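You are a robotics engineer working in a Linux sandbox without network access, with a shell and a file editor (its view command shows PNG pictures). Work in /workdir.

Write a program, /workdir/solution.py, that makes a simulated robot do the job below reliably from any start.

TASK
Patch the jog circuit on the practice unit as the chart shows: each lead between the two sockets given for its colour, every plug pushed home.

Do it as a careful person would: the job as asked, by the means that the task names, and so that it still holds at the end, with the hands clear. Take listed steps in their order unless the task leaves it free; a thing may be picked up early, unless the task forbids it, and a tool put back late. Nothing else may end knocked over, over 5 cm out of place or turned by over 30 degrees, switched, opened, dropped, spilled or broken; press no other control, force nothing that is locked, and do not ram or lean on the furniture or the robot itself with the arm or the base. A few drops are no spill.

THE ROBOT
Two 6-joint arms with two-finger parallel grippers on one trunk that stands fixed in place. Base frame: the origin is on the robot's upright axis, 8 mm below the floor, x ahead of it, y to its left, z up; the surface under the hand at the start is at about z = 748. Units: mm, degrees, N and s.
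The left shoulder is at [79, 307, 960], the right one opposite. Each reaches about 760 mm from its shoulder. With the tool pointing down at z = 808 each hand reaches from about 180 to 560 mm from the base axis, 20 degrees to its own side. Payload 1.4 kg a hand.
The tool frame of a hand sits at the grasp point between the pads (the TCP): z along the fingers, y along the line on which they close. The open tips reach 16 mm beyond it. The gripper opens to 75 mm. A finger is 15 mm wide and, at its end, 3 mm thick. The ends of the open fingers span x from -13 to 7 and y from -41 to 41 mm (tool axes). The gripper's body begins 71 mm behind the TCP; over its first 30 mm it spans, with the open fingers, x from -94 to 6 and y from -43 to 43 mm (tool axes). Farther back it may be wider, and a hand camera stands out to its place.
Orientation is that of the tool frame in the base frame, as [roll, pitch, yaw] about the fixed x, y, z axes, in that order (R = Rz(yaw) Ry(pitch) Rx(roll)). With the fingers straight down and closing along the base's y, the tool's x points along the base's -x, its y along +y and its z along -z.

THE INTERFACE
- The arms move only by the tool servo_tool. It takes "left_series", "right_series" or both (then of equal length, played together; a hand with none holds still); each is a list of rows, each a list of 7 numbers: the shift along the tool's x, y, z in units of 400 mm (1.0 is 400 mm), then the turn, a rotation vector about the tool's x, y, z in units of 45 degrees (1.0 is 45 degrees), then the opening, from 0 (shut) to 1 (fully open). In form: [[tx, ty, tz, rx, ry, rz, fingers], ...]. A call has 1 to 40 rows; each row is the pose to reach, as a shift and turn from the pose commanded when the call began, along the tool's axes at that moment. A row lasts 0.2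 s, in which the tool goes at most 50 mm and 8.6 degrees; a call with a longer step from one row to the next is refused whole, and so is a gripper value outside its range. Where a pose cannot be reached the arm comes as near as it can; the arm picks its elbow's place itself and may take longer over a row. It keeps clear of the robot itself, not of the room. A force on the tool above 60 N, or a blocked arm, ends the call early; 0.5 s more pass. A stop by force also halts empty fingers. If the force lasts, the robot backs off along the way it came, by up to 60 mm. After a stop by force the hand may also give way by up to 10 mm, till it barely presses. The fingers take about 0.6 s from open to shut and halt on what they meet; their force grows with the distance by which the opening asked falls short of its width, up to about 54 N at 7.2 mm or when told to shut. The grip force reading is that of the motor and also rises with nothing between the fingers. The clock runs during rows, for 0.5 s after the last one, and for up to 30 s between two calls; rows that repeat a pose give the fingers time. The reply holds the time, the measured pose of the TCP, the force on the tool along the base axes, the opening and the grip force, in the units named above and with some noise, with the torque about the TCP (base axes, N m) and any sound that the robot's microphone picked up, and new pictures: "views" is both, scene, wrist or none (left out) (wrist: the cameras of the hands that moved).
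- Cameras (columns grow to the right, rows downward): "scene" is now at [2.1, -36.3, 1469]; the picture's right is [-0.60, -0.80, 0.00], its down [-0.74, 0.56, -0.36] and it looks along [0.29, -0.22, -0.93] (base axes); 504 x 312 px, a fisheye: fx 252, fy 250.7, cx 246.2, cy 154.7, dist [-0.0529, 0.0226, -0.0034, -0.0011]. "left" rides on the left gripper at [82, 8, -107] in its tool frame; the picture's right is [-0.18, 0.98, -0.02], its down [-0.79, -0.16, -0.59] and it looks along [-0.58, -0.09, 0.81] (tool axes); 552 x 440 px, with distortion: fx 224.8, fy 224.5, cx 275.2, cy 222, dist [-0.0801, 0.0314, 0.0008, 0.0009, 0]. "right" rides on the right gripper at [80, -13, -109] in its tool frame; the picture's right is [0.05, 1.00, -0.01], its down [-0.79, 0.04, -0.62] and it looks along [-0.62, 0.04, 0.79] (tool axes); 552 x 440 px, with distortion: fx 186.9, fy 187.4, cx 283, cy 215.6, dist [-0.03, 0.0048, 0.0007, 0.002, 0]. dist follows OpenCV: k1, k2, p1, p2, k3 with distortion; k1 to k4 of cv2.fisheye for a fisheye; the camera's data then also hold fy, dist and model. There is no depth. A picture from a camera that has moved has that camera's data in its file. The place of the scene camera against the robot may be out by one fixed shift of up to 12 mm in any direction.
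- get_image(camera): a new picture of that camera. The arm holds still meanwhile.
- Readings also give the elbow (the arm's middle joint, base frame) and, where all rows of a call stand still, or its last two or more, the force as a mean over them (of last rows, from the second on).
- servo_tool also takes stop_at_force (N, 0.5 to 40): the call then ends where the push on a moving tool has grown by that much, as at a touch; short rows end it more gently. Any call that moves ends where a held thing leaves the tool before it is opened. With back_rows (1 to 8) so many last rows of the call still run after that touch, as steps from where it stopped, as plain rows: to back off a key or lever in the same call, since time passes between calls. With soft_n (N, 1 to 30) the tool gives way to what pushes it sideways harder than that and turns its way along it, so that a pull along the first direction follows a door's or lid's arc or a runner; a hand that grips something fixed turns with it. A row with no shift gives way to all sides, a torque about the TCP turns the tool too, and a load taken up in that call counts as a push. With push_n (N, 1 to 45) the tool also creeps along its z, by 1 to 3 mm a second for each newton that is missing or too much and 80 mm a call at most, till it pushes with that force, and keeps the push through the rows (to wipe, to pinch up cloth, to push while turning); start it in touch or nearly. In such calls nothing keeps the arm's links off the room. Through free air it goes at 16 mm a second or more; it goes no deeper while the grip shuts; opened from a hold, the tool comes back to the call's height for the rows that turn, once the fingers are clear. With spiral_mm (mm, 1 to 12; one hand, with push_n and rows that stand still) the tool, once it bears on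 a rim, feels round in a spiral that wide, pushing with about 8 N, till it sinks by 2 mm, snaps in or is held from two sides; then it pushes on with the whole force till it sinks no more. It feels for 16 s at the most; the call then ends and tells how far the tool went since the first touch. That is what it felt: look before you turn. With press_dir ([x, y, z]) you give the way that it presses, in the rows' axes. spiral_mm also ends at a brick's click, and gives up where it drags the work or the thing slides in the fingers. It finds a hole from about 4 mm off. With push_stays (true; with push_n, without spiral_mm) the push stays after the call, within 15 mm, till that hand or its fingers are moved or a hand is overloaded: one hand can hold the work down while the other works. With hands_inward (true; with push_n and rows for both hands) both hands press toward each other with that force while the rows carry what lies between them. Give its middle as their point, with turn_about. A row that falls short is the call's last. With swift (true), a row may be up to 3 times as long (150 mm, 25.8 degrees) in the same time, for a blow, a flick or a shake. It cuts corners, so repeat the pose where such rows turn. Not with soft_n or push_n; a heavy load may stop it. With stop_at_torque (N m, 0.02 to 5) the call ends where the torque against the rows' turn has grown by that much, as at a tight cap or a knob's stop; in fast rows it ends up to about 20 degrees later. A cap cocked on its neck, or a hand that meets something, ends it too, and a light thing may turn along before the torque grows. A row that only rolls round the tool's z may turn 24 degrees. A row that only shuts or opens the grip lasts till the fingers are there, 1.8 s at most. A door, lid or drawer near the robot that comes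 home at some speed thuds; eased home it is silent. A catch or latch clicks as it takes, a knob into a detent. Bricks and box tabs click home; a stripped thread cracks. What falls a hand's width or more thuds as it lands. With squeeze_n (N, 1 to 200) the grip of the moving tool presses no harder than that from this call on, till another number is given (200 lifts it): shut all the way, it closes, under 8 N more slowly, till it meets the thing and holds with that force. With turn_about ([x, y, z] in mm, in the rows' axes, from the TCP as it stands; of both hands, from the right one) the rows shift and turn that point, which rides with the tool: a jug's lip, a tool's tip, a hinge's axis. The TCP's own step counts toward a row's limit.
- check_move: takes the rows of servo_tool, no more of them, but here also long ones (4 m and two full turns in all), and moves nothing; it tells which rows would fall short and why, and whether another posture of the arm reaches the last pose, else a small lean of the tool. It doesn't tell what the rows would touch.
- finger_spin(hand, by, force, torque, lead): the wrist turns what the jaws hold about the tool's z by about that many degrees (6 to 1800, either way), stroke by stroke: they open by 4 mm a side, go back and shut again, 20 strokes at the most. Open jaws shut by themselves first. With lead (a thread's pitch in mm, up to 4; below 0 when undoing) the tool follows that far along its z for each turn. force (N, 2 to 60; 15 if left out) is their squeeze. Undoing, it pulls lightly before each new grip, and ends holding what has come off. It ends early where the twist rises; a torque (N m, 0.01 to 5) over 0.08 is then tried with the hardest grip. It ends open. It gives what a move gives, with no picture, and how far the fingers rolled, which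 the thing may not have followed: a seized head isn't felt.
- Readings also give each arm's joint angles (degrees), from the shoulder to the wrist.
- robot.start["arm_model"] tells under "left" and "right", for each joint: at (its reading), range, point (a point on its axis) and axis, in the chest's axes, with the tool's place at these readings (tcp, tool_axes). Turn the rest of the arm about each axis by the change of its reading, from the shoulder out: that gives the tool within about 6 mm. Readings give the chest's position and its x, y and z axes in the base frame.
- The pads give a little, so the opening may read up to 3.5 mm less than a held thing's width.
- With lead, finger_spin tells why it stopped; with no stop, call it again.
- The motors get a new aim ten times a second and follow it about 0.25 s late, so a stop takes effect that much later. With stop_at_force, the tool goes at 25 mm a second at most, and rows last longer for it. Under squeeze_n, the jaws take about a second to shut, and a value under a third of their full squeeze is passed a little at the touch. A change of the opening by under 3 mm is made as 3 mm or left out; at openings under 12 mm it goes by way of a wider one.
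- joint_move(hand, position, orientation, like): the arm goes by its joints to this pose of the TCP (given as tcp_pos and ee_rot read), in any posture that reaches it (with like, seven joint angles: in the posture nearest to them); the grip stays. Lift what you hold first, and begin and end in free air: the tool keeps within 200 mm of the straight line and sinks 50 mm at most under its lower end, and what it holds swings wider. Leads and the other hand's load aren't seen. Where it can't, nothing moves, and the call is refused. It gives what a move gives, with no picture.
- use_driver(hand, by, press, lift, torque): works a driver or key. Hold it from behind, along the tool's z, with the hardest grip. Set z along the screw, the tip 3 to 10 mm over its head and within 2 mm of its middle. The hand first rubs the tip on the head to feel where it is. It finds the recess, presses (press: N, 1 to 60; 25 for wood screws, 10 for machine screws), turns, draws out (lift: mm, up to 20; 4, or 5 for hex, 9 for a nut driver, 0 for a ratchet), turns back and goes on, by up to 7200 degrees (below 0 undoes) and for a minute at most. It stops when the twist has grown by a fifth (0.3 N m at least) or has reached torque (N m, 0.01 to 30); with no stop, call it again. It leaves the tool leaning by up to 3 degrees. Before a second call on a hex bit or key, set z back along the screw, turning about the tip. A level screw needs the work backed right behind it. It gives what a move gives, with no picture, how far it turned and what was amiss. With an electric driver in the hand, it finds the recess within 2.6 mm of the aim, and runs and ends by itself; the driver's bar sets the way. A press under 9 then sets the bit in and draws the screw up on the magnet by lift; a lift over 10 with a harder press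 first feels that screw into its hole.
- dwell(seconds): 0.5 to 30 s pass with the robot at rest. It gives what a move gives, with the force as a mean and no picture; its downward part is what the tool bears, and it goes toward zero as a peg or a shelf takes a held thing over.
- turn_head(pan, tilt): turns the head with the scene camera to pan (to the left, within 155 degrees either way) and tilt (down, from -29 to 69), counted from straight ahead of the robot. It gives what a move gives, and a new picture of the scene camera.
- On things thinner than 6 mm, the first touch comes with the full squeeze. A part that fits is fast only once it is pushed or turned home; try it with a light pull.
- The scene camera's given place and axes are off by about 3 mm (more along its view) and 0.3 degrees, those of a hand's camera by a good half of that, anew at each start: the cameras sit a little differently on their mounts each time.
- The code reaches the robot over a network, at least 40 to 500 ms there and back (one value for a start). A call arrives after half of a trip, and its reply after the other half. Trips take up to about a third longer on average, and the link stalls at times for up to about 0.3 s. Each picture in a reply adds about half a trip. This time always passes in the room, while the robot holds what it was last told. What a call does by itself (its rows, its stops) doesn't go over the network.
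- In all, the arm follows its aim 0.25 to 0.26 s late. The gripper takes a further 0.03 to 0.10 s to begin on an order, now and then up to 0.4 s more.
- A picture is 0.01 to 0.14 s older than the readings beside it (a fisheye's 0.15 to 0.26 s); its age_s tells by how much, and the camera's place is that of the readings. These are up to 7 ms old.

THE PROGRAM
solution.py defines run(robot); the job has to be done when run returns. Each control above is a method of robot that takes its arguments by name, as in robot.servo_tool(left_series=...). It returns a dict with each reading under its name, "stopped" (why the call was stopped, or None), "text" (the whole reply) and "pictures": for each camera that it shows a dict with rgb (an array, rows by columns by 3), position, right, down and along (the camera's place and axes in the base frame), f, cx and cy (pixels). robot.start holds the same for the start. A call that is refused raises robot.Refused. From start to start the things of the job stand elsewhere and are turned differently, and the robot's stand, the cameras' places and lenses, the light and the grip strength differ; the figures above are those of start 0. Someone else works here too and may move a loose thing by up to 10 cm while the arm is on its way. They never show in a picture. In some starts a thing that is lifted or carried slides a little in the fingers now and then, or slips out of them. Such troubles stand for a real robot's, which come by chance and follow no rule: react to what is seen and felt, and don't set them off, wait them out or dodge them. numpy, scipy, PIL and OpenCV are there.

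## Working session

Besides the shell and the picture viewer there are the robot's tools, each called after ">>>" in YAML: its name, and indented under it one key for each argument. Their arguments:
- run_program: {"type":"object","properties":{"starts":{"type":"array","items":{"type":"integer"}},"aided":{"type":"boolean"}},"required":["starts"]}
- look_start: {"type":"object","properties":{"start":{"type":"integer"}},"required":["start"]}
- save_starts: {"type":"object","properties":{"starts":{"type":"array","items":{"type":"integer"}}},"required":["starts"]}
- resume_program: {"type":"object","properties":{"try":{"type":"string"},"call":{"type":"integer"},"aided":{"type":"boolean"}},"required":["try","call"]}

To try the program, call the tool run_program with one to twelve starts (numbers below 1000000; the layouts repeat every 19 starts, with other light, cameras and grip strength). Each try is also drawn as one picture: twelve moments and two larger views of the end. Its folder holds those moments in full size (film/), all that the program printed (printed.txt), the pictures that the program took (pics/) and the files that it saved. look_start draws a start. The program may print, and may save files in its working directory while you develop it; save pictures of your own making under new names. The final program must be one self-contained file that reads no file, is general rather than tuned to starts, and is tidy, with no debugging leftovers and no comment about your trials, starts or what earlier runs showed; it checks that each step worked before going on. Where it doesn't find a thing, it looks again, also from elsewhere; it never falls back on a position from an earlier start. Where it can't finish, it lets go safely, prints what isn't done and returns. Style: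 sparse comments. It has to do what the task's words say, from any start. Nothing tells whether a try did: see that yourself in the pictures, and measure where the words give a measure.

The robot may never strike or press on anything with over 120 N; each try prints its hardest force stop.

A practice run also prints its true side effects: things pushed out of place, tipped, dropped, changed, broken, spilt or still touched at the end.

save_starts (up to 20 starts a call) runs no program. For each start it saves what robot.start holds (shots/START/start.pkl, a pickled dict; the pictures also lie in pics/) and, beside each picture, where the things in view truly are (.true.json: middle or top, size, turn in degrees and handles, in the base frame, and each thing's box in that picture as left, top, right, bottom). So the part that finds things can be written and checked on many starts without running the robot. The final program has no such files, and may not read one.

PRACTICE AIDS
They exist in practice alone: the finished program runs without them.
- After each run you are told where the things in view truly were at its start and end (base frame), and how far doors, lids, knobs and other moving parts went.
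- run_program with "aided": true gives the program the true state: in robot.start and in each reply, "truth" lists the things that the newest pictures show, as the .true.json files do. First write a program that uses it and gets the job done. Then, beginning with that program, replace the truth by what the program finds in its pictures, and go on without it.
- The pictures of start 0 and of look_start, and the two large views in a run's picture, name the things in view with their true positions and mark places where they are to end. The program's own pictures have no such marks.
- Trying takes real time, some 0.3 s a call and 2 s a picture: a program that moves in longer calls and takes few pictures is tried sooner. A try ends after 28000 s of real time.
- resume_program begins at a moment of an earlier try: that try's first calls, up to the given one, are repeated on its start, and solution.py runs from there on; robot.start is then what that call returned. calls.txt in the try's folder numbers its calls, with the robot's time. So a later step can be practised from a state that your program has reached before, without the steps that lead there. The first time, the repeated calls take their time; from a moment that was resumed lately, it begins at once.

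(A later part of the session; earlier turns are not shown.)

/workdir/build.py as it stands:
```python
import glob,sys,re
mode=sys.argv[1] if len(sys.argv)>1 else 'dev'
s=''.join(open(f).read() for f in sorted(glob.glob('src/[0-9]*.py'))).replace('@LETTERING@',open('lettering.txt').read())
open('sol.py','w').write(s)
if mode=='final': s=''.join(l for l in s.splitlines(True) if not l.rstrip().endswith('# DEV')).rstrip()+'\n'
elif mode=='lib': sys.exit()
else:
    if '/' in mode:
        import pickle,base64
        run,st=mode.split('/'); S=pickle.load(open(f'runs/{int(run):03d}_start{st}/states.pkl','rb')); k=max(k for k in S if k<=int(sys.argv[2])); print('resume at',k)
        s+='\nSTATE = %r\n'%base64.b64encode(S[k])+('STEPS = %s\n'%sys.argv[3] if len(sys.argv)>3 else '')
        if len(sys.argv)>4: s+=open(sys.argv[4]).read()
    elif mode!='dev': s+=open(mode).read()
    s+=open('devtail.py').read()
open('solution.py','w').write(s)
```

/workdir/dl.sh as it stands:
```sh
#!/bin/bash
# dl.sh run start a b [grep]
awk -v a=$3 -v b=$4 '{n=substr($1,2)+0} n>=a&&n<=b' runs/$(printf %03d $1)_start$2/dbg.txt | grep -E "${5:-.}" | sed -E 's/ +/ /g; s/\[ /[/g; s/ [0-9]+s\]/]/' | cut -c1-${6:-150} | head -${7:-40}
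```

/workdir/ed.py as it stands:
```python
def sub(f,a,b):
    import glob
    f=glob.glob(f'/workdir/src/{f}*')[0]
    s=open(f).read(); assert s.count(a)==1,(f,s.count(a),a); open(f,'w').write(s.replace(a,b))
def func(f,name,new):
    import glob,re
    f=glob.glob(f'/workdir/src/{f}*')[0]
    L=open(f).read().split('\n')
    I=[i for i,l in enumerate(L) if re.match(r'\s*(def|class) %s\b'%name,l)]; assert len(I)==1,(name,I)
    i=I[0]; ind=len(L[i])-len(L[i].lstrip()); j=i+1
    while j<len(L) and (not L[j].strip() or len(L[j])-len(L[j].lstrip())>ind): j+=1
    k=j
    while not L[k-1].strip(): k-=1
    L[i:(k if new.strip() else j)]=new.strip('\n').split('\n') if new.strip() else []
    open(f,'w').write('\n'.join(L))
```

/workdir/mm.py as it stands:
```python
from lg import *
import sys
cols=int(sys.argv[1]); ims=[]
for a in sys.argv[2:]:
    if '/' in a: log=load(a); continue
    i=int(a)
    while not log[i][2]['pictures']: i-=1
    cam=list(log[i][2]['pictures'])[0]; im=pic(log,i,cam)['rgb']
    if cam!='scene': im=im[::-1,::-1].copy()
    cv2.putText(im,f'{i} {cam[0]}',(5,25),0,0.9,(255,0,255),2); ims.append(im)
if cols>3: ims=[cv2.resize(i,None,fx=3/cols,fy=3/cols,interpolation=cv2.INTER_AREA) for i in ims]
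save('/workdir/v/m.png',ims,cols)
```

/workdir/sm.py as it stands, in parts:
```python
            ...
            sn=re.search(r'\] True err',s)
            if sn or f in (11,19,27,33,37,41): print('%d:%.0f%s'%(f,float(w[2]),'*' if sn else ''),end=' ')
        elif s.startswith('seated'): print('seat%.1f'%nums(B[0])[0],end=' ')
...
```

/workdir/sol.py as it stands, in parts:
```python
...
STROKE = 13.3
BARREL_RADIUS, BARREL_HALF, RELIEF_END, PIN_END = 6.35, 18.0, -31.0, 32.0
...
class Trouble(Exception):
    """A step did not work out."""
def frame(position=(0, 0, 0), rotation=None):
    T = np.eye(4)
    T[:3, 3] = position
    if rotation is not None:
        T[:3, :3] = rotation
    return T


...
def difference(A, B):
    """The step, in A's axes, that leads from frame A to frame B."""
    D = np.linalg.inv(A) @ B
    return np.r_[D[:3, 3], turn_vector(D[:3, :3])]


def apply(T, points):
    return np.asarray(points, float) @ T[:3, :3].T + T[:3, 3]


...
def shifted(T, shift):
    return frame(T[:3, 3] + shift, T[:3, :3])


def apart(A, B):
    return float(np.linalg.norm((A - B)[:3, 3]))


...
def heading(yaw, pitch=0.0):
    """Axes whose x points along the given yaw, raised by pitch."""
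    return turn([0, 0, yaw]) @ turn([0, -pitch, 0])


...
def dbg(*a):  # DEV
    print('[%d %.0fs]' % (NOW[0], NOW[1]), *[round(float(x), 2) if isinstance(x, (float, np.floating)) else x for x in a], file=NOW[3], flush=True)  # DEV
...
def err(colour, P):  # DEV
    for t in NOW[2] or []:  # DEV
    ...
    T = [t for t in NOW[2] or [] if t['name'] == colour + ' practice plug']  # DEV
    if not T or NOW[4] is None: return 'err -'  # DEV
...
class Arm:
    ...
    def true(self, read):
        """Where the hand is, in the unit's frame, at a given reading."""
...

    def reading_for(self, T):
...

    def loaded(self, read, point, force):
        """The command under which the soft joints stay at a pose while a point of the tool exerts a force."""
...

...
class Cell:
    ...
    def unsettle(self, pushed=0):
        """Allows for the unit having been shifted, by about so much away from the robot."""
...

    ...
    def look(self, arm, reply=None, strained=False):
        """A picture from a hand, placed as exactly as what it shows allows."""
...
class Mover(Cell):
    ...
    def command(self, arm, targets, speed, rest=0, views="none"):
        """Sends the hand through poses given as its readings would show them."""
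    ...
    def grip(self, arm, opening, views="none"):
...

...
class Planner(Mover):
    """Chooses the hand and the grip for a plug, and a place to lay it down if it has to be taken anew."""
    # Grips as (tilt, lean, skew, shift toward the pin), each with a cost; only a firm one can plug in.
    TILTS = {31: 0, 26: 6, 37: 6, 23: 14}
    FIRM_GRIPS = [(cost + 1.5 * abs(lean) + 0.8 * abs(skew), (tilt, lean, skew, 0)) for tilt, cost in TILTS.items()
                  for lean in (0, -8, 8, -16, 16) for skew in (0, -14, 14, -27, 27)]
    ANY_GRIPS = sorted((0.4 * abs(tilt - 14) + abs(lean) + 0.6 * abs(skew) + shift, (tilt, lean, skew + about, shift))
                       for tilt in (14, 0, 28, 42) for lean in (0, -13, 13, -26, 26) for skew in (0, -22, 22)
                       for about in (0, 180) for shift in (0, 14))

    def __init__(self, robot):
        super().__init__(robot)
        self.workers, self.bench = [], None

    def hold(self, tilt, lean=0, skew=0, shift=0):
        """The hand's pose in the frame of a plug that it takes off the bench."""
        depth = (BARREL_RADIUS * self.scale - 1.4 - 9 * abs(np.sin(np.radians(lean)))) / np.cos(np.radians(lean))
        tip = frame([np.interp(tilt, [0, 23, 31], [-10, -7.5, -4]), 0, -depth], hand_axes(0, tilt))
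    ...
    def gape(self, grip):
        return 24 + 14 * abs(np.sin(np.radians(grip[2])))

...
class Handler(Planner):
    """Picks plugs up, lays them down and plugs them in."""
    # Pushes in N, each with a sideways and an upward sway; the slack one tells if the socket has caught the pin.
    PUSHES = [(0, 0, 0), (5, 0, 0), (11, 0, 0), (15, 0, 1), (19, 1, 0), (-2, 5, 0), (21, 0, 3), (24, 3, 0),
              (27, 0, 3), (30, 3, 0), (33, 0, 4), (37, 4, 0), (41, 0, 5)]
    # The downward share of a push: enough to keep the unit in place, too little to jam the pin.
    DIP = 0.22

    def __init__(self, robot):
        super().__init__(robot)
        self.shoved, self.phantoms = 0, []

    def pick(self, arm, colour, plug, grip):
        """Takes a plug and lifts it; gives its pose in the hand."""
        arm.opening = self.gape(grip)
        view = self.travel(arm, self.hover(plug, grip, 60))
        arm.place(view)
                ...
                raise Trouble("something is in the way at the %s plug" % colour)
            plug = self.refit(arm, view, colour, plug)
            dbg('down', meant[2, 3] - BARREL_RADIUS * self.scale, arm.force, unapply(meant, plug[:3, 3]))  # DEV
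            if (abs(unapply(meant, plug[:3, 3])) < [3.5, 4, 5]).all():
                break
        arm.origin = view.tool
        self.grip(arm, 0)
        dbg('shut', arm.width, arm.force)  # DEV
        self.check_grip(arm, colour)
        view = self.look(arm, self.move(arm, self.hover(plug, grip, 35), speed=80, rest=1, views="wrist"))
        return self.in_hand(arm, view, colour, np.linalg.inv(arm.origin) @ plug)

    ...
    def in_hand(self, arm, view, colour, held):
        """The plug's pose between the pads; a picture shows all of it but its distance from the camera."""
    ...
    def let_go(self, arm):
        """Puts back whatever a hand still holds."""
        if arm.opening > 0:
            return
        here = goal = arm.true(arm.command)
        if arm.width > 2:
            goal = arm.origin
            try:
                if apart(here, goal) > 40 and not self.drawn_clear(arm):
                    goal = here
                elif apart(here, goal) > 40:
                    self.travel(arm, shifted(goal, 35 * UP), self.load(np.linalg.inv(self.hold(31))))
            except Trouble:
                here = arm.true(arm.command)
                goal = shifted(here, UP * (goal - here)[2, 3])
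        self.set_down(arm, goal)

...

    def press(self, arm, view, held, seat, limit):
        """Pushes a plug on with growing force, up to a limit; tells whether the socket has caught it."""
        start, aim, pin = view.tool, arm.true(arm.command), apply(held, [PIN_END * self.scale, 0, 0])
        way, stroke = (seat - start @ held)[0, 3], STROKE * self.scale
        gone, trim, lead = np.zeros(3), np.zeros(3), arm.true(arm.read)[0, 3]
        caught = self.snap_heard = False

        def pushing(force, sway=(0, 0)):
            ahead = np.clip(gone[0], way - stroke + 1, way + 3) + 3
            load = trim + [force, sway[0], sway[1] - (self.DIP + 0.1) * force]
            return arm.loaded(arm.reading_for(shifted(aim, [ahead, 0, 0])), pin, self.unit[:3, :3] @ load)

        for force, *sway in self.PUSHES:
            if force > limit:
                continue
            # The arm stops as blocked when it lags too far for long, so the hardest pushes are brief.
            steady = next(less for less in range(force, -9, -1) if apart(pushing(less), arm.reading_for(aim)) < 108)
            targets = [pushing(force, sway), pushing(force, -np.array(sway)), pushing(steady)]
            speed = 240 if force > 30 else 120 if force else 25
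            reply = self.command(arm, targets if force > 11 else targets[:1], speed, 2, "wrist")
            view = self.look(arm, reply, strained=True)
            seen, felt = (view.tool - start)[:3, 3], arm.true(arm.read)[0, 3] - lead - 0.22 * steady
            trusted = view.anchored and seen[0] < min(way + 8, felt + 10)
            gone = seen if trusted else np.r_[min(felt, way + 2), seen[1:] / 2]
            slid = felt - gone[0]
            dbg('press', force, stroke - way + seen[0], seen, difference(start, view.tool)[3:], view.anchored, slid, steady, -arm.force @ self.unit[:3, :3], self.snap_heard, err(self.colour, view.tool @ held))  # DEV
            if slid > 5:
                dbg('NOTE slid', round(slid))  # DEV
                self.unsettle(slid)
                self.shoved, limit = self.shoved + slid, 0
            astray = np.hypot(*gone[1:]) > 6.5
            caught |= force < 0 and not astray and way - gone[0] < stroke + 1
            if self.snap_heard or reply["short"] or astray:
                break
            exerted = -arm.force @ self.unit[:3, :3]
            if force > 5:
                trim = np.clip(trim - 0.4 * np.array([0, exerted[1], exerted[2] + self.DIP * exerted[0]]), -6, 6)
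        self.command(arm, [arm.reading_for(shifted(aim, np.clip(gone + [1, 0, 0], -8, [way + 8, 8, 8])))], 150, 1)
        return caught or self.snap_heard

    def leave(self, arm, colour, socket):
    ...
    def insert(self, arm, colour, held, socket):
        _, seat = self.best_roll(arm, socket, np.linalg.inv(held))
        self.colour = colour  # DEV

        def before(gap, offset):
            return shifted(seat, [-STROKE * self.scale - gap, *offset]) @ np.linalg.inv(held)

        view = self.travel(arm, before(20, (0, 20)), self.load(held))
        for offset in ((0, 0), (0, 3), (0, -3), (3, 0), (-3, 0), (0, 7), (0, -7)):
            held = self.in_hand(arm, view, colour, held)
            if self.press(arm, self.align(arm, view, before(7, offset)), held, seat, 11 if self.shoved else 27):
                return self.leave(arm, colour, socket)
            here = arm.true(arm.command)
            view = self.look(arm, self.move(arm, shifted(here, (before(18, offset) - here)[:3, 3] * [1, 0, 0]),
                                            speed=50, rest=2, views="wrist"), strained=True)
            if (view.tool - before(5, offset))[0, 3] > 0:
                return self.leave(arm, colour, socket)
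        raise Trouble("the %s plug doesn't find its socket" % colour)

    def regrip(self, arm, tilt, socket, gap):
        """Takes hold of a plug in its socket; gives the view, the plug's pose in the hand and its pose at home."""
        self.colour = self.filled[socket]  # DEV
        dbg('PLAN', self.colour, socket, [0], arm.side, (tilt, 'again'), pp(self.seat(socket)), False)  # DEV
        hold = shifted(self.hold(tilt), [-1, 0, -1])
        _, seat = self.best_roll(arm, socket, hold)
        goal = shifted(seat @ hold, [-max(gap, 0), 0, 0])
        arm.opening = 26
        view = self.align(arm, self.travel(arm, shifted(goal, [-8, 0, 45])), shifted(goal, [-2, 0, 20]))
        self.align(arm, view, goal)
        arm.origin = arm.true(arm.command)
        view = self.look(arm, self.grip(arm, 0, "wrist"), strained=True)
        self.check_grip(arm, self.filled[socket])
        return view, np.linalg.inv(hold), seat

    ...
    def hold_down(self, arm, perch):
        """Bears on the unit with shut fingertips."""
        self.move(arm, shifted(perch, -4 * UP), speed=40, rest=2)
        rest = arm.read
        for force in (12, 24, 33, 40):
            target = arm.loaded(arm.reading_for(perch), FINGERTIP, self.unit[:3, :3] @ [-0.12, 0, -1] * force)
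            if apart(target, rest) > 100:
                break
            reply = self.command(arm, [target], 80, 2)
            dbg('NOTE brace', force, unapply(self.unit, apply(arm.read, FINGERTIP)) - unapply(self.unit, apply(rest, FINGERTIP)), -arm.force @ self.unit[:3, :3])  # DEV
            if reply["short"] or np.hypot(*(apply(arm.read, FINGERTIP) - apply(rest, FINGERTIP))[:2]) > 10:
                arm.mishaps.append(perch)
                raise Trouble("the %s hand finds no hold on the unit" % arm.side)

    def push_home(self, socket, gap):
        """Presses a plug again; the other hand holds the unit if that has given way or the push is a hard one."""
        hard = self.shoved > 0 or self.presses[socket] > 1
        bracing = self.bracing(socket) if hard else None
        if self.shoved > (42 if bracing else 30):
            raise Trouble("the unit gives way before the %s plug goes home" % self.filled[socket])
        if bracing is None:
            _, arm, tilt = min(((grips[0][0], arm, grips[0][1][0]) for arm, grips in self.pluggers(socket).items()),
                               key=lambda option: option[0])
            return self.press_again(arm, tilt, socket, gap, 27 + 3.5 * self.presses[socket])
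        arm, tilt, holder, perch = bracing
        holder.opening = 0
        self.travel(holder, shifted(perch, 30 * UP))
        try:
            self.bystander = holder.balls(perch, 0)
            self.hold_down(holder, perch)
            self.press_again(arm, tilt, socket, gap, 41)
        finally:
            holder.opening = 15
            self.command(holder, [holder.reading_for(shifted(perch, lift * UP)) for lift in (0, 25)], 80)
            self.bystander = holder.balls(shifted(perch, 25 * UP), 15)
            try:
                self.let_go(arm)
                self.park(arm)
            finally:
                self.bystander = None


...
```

```bash
cd /workdir; cp -r src src_v3; python3 - <<'E'
from ed import *
sub('55','''    # Pushes in N, each with a sideways and an upward sway; the slack one tells if the socket has caught the pin.
    PUSHES = [(0, 0, 0), (5, 0, 0), (11, 0, 0), (15, 0, 1), (19, 1, 0), (-2, 5, 0), (21, 0, 3), (24, 3, 0),
              (27, 0, 3), (30, 3, 0), (33, 0, 4), (37, 4, 0), (41, 0, 5)]
''','''    # Pushes in N, each with how far the plug is rocked in yaw and pitch, which walks it in.
    # The slack one leans sideways instead and so tells if the socket has caught the pin.
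    PUSHES = [(0, 0, 0), (5, 0, 0), (9, 2, 0), (12, 3, 1), (15, 4, 0), (-2, 0, 0), (17, 5, 2), (19, 5, 0), (20, 5, 2),
              (21, 5, 0), (21, 6, 2), (22, 6, 0), (22, 6, 2), (23, 6, 0), (24, 6, 1), (25, 6, 0), (26, 6, 1), (28, 6, 0),
              (30, 6, 1), (32, 6, 0), (35, 6, 0)]
''')
func('55','press','''
    def press(self, arm, view, held, seat, limit):
        """Pushes a plug on with growing force, up to a limit; tells whether the socket has caught it."""
        start, aim, pin = view.tool, arm.true(arm.command), apply(held, [PIN_END * self.scale, 0, 0])
        way, stroke = (seat - start @ held)[0, 3], STROKE * self.scale
        gone, trim, lead = np.zeros(3), np.zeros(3), arm.true(arm.read)[0, 3]
        caught = self.snap_heard = False

        def pushing(force, yaw=0, pitch=0):
            ahead = np.clip(gone[0], way - stroke + 1, way + 3) + 3
            pivot = apply(aim @ held, [BARREL_HALF, 0, 0])
            pose = frame(pivot + [ahead, 0, 0], heading(yaw, pitch)) @ frame(-pivot) @ aim
            load = trim + [force, 5 * (force < 0), -(self.DIP + 0.1) * force]
            return arm.loaded(arm.reading_for(pose), pin, self.unit[:3, :3] @ load)

        for force, yaw, pitch in self.PUSHES:
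            if force > limit:
                continue
            # An arm that lags too far behind its command stops as blocked.
            while force > 10 and apart(pushing(force), arm.read) > 97:
                force -= 1
            rocking = [pushing(force, yaw * a, pitch * b) for b in (1, -1) for a in (1, -1) if yaw]
            reply = self.command(arm, [*rocking, pushing(force)], 120 if force else 25, 2, "wrist")
            view = self.look(arm, reply, strained=True)
            seen, felt = (view.tool - start)[:3, 3], arm.true(arm.read)[0, 3] - lead - 0.22 * force
            trusted = view.anchored and seen[0] < min(way + 8, felt + 10)
            gone = seen if trusted else np.r_[min(felt, way + 2), seen[1:] / 2]
            slid = felt - gone[0]
            dbg('press', force, stroke - way + seen[0], seen, difference(start, view.tool)[3:], view.anchored, slid, -arm.force @ self.unit[:3, :3], self.snap_heard, err(self.colour, view.tool @ held))  # DEV
            if slid > 5.5:
                dbg('NOTE slid', round(slid))  # DEV
                self.unsettle(slid)
                self.shoved, limit = self.shoved + slid, 0
            astray = np.hypot(*gone[1:]) > 6.5 + 2 * caught
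            caught |= force < 0 and not astray and way - gone[0] < stroke + 1
            if self.snap_heard or reply["short"] or astray:
                break
            exerted = -arm.force @ self.unit[:3, :3]
            if force > 5:
                trim = np.clip(trim - 0.3 * np.array([0, exerted[1], exerted[2] + self.DIP * force]), -5, 5)
        self.command(arm, [arm.reading_for(shifted(aim, np.clip(gone + [1, 0, 0], -8, [way + 8, 8, 8])))], 150, 1)
        return caught or self.snap_heard
''')
sub('55','11 if self.shoved else 27','20 if self.shoved else 24')
sub('55','27 + 3.5 * self.presses[socket]','22 + 3 * self.presses[socket]')
sub('55','''            if apart(target, rest) > 100:''','''            if apart(target, rest) > 100 or arm.force[2] > 29:''')
E
sed -i 's/f in (11,19,27,33,37,41)/f in (12,19,24,28,35)/' sm.py
python3 build.py 20/13 97 3
```

```text
resume at 96
```

>>> resume_program:
  try: "020_start13"
  call: 96
  aided: true

```text
start 13: the program ran to its end; ended at 399 s after 68 calls; force stops 0; side effects: none; picture: runs/024_start13/film.png
truly, at the start (base frame, mm): red practice lead middle [493.0, 229.0, 745.0]; red practice plug middle [357.0, 230.0, 749.0], turned 67.0 degrees; red practice plug middle [376.0, 276.0, 749.0], turned 67.0 degrees; yellow practice lead middle [282.0, 18.0, 746.0]; yellow practice plug middle [306.0, 150.0, 749.0], turned -21.0 degrees; yellow practice plug middle [353.0, 132.0, 749.0], turned -21.0 degrees; green practice lead middle [645.0, -309.0, 745.0]; green practice plug middle [515.0, -281.0, 749.0], turned -91.0 degrees; green practice plug middle [514.0, -331.0, 749.0], turned -91.0 degrees; blue practice lead middle [323.0, -74.0, 745.0]; blue practice plug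 middle [360.0, -202.0, 749.0], turned 27.0 degrees; blue practice plug middle [404.0, -179.0, 749.0], turned 27.0 degrees; practice stop button middle [561.0, -95.0, 849.0], slid to -0.0 (shut 0.0, open 3.0); practice start button middle [574.0, -175.0, 849.0], slid to -0.0 (shut 0.0, open 3.0); practice unit middle [533.0, -18.0, 806.0], turned -81.0 degrees; folded blue work t-shirt middle [430.0, 497.0, 771.0], turned -83.0 degrees
truly, at the end (base frame, mm): red practice lead middle [434.0, 265.0, 745.0]; red practice plug middle [357.0, 230.0, 749.0], turned 67.0 degrees; red practice plug middle [365.0, 152.0, 749.0], turned 159.0 degrees; yellow practice lead middle [360.0, -184.0, 768.0]; green practice lead middle [645.0, -309.0, 745.0]; green practice plug middle [515.0, -281.0, 749.0], turned -91.0 degrees; green practice plug middle [514.0, -331.0, 749.0], turned -91.0 degrees; blue practice lead middle [328.0, 55.0, 771.0]; blue practice plug middle [438.0, 110.0, 798.0], turned 99.0 degrees; folded blue work t-shirt middle [430.0, 497.0, 771.0], turned -83.0 degrees; folded blue work t-shirt middle [439.0, 490.0, 752.0], turned -85.0 degrees; red coil middle [182.0, -689.0, 771.0], turned -130.0 degrees
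truly, parts that move: practice stop button slides from 0 (shut) to 3 (open) mm: -0 at the start, -0 to -0 on the way, -0 at the end; practice start button slides from 0 (shut) to 3 (open) mm: -0 at the start, -0 to -0 on the way, -0 at the end
[1, 3, 7, 8] 0
All eight plugs are home.
```

```bash
cd /workdir; python3 sm.py 24 | cut -c1-250; ./dl.sh 24 13 0 60 "press" 130 40
```

```text
== 024_start13
1 y8 R(31,0,0,0) @-114,154,75 d-1:2,0 |e7,-1,-2 12:9 19:14 24:22 seat-2.6 seat-3.5 
30 y8 R(31,'again') @-18,-141,0 |e-1,1,0 12:11 19:13* seat-0.1 
51 r0 L(14,0,180,0) @-37,310,148 >-70,200,-105 d-1:-1,0 
[12] press 0 4.63 [12.4 0.1 0.3] [-0. -0.2 0. ] True 0.06 [4. -0.4 -0.9] False err [7 -1 -2 -5 -11]
[13] press 5 8.25 [16. -0.8 0.9] [0.2 -0.1 -0.1] True 0.22 [10. 1.3 -2.9] False err [8 0 -2 -5 -11]
[14] press 9 8.99 [16.8 -1.2 1.7] [0.4 0.5 0.1] True 0.05 [10.8 -0.1 -5.3] False err [8 -1 -2 -6 -11]
[15] press 12 9.15 [16.9 -1.6 2. ] [-0.1 0.8 -0.2] True 0.24 [9.1 -0.8 -7.5] False err [8 -1 -2 -5 -12]
[16] press 15 12.85 [20.6 -1.3 2.9] [0.3 0.1 0.9] True 0.42 [11.9 -0.1 -0.9] False err [8 0 -2 -5 -11]
[17] press -2 12.85 [20.6 -1.4 2.9] [0.2 0.2 0.8] True 0.29 [0.9 3.1 -3.2] False err [8 0 -2 -5 -11]
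[18] press 17 13.75 [21.5 -1.4 1. ] [0.1 1. 0.6] True 0.3 [7.6 -1.3 -1. ] False err [8 0 -3 -5 -8]
[19] press 19 14.24 [22. -0.7 0.6] [0.2 1. 2.2] True 0.35 [14. -2.3 -2.9] False err [8 -1 -4 -5 -8]
[20] press 20 16.01 [23.8 -0.7 -1.4] [0.4 1.1 1.6] True 0.42 [7.5 -2. 3.5] False err [9 -1 -4 -5 -4]
[21] press 21 18.16 [25.9 -0.1 -2.2] [0.9 0.8 2.5] True 0.03 [12.3 -2. -2.2] False err [9 -1 -4 -5 -3]
[22] press 21 19.11 [26.9 -0.8 -3.7] [0.4 0.7 1.3] True -0.32 [4.2 -1.5 2.7] False err [9 0 -5 -5 0]
[23] press 22 19.74 [27.5 -0.6 -3.8] [0.7 0.4 1.4] True -0.99 [12.8 -0.2 -0.7] False err [10 0 -5 -5 0]
[24] press 22 20.45 [28.2 -0.5 -4.3] [0.6 0.4 1.3] True -1.14 [4.5 -0.5 0.5] False err [9 0 -5 -5 1]
[25] press 23 20.98 [28.8 -0.5 -4.2] [0.5 0.3 1.7] True -1.14 [12.6 -0.3 0.8] False err [10 -1 -5 -5 0]
[26] press 24 21.61 [29.4 -0.4 -4. ] [0.8 0.3 1.6] True 5.02 [7.6 -0.4 0. ] False err [10 -1 -5 -5 0]
[39] press 0 10.61 [0.1 0.1 0.3] [0. 0.5 -0. ] True 0.17 [6.7 0.5 -3.2] False err [-1 1 0 0 0]
[40] press 5 10.6 [0.1 -0.1 0.3] [-0.5 0.6 0. ] True 0.13 [9.9 -0.8 -2.1] False err [-1 0 0 0 0]
[41] press 9 10.84 [0.3 0.2 0.4] [-0.1 0.8 0.1] True 0.1 [7.8 -0.6 -3. ] False err [-1 0 0 0 0]
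[42] press 12 11.15 [0.7 0.1 0.5] [-0.3 1. 0.1] True -0.18 [4.8 -1.9 -1.7] False err [0 0 0 0 0]
[43] press 15 11.74 [1.2 0.2 0.5] [-0.1 1. 0.1] True -0.02 [9.5 -0.5 -3.2] False err [-1 0 0 0 0]
[44] press -2 11.68 [1.2 0. 0.3] [-0.6 0.7 0.1] True -0.29 [-0.3 5.3 -0.8] False err [-1 0 0 0 0]
[45] press 17 12.48 [2. -0. 0.5] [-0.1 1.2 -0.1] True -0.22 [8.2 -1.5 -3.3] False err [-1 0 0 0 0]
[46] press 19 13.23 [2.7 0.1 0.2] [-0.2 0.9 0.1] True -0.28 [8.8 -1.6 -2.1] True err [0 0 0 0 0]
```

```bash
cd /workdir; python3 - <<'E'
from ed import *
sub('55','seen[0] < min(way + 8, felt + 10)','seen[0] < min(way + 14, felt + 10)')
sub('55','np.clip(gone[0], way - stroke + 1, way + 3) + 3','np.clip(gone[0], way - stroke + 1, way + 10) + 3')
sub('55','[way + 8, 8, 8]','[way + 14, 8, 8]')
E
./dl.sh 20 3 177 190 "fit|down|shut|in hand|REPLY" 170 12; python3 sm.py 20/0 20/1 | grep -E " [rg][0-9] " | cut -c1-110; python3 mm.py 3 20/3 119 129 134 177 183 192
```

```text
[179] fit [-25.2 176.9 6.2 -39.5 -0.4] err [-1 2 -1 1 0] 0.92 1.0
[183] fit [-23.4 175.1 5.3 -38.3 -0.4] err [1 0 -2 3 0] 0.86 0.99
[183] down -0.91 [-2.8 0.7 8.1] [1.8 0.3 0. ]
[184] shut 17.0 [-7.7 0.9 10.9]
[186] REPLY ["left hand out of reach, approached as far as the arm can: row 1 (row 1: the arm can't take that pose from this posture; short by 0.0 mm and 3.0 degrees)"]
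105 r0 L(14,0,180,0) @84,292,172 >-95,180,-120 d-4:-3,0 
120 r0 L(31,0,0,0) @-95,178,-123 d-3:3,0 |e0,1,-1 15:14* seat1.3 
143 r6 L(37,-16,0,0) @50,231,-23 d-2:2,-1 <152 ROUTE tight -1.58> |e-2,0,-1 19:9 21:14* seat1.1 
169 g9 R(14,0,180,0) @72,-310,152 >-70,-180,75 d-3:0,-1 <179 ROUTE tight -5.0> 
185 g9 R(31,0,0,0) @-69,-179,78 d-1:-3,1 |e-4,-2,0 19:11* seat1.4 
204 g2 R(31,8,0,0) @78,-252,16 d-2:0,1 |e-3,-2,0 19:10* seat0.8 seat0.5 seat0.7 seat0.3 seat0.2 seat0.4 seat0.
103 r0 L(14,0,180,0) @68,265,165 >-95,160,-105 d-2:-1,1 
118 r0 L(31,0,0,0) @-96,160,-107 d-0:-1,0 |e-4,0,0 15:10* seat0.8 
139 r6 L(37,-16,0,0) @29,210,-26 d0:-1,-1 |e-3,-1,-1 19:6 21:10* seat0.8 
160 g9 R(14,0,180,0) @8,-266,-175 >-70,-180,105 d-3:-1,-1 
174 g9 R(31,0,0,0) @-70,-179,103 d-1:0,0 |e-2,-2,-2 15:9* seat-0.0 
196 g2 R(42,26,0,0) @-23,-172,40 >-70,-200,105 d1:0,1 
209 g2 R(31,0,0,0) @-47,-220,20 d-0:0,1 |e-2,-2,-3 15:11* seat1.6 seat0.7 seat0.4 seat0.5 seat-0.6 seat1.1 sea
```

View /workdir/v/m.png

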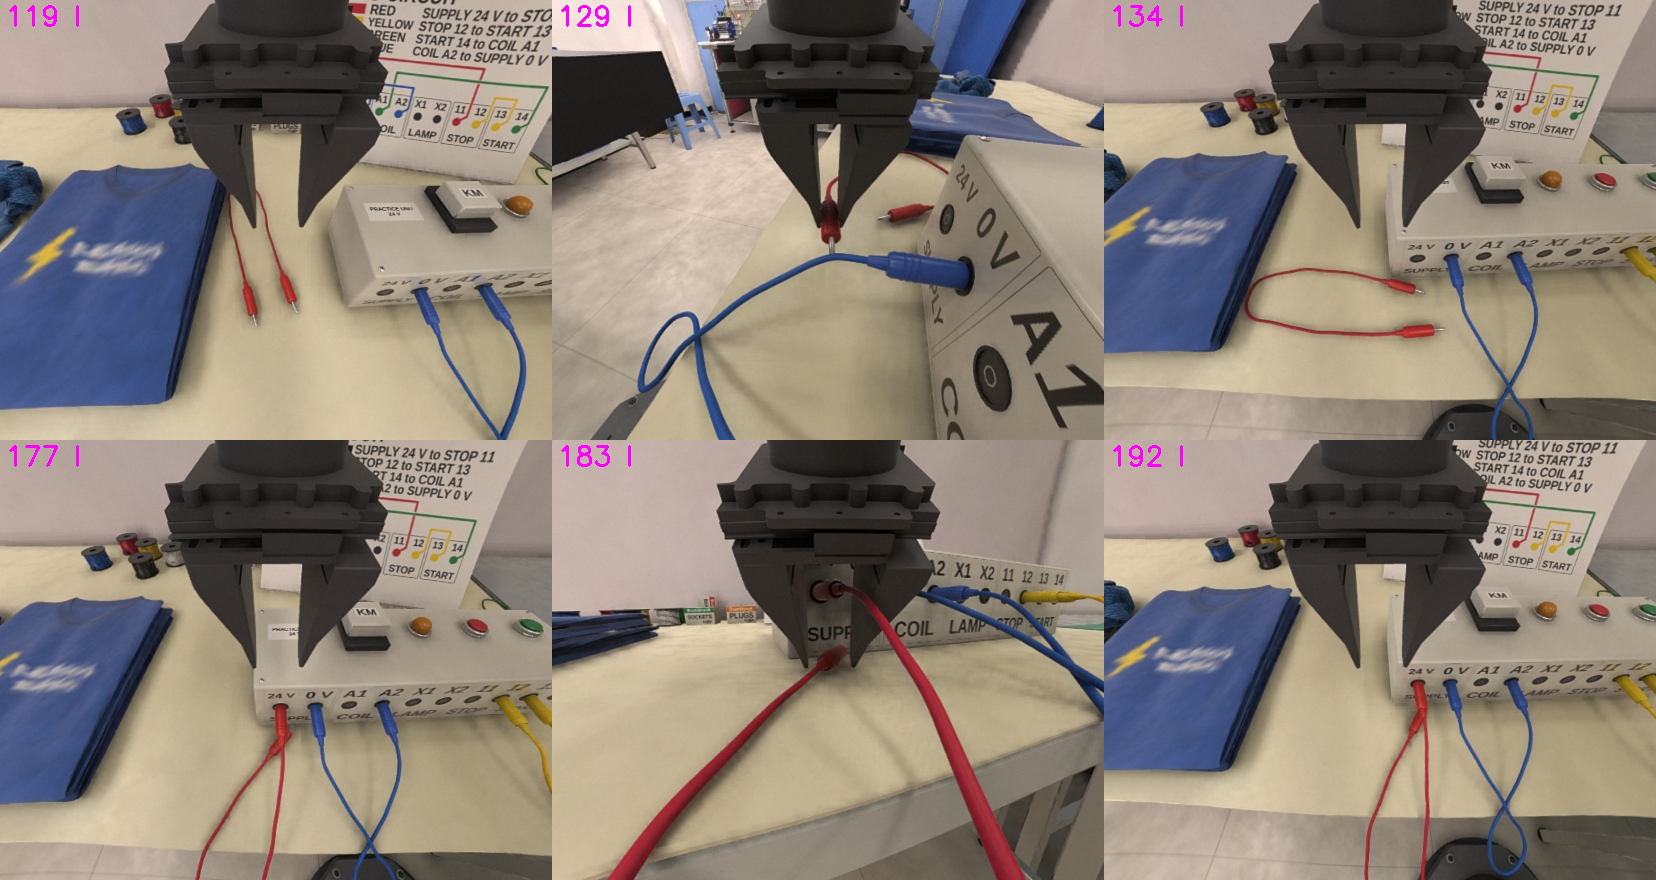

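```bash
cd /workdir; python3 - <<'E'
from ed import *
sub('50','''    ANY_GRIPS = sorted((0.4 * abs(tilt - 14) + abs(lean) + 0.6 * abs(skew) + shift, (tilt, lean, skew + about, shift))
                       for tilt in (14, 0, 28, 42) for lean in (0, -13, 13, -26, 26) for skew in (0, -22, 22)
                       for about in (0, 180) for shift in (0, 14))
''','''    ANY_GRIPS = sorted((0.4 * abs(tilt - 14) + abs(lean) + 0.6 * abs(skew) + cost, (tilt, lean, skew + about, shift))
                       for tilt in (14, 0, 28, 42) for lean in (0, -13, 13, -26, 26) for skew in (0, -22, 22)
                       for about in (0, 180) for shift, cost in ((0, 0), (14, 14), (-18, 30), (-42, 55))
                       if abs(lean) < 36 + shift or lean == 0)
''')
sub('50','''        return 24 + 14 * abs(np.sin(np.radians(grip[2])))''','''        return 24 + 14 * abs(np.sin(np.radians(grip[2]))) + 8 * (grip[3] < RELIEF_END)''')
func('55','check_grip','''
    def check_grip(self, arm, colour, widths=(1, 20)):
        if not widths[0] < arm.width / self.scale < widths[1]:
            raise Trouble("the %s plug is not in the fingers" % colour)
''')
sub('55','''            held = self.in_hand(arm, view, colour, held)
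''','''            self.check_grip(arm, colour, self.BARREL_WIDTHS)
            held = self.in_hand(arm, view, colour, held)
''')
sub('55','self.check_grip(arm, self.filled[socket])','self.check_grip(arm, self.filled[socket], self.BARREL_WIDTHS)')
sub('55','''    DIP = 0.22
''','''    DIP = 0.22
    BARREL_WIDTHS = (8.5, 14)
''')
sub('55','if arm.width > 2:','if arm.width > 1:')
E
python3 build.py dev; python3 -c "import solution"
```

```text
(no output)
```

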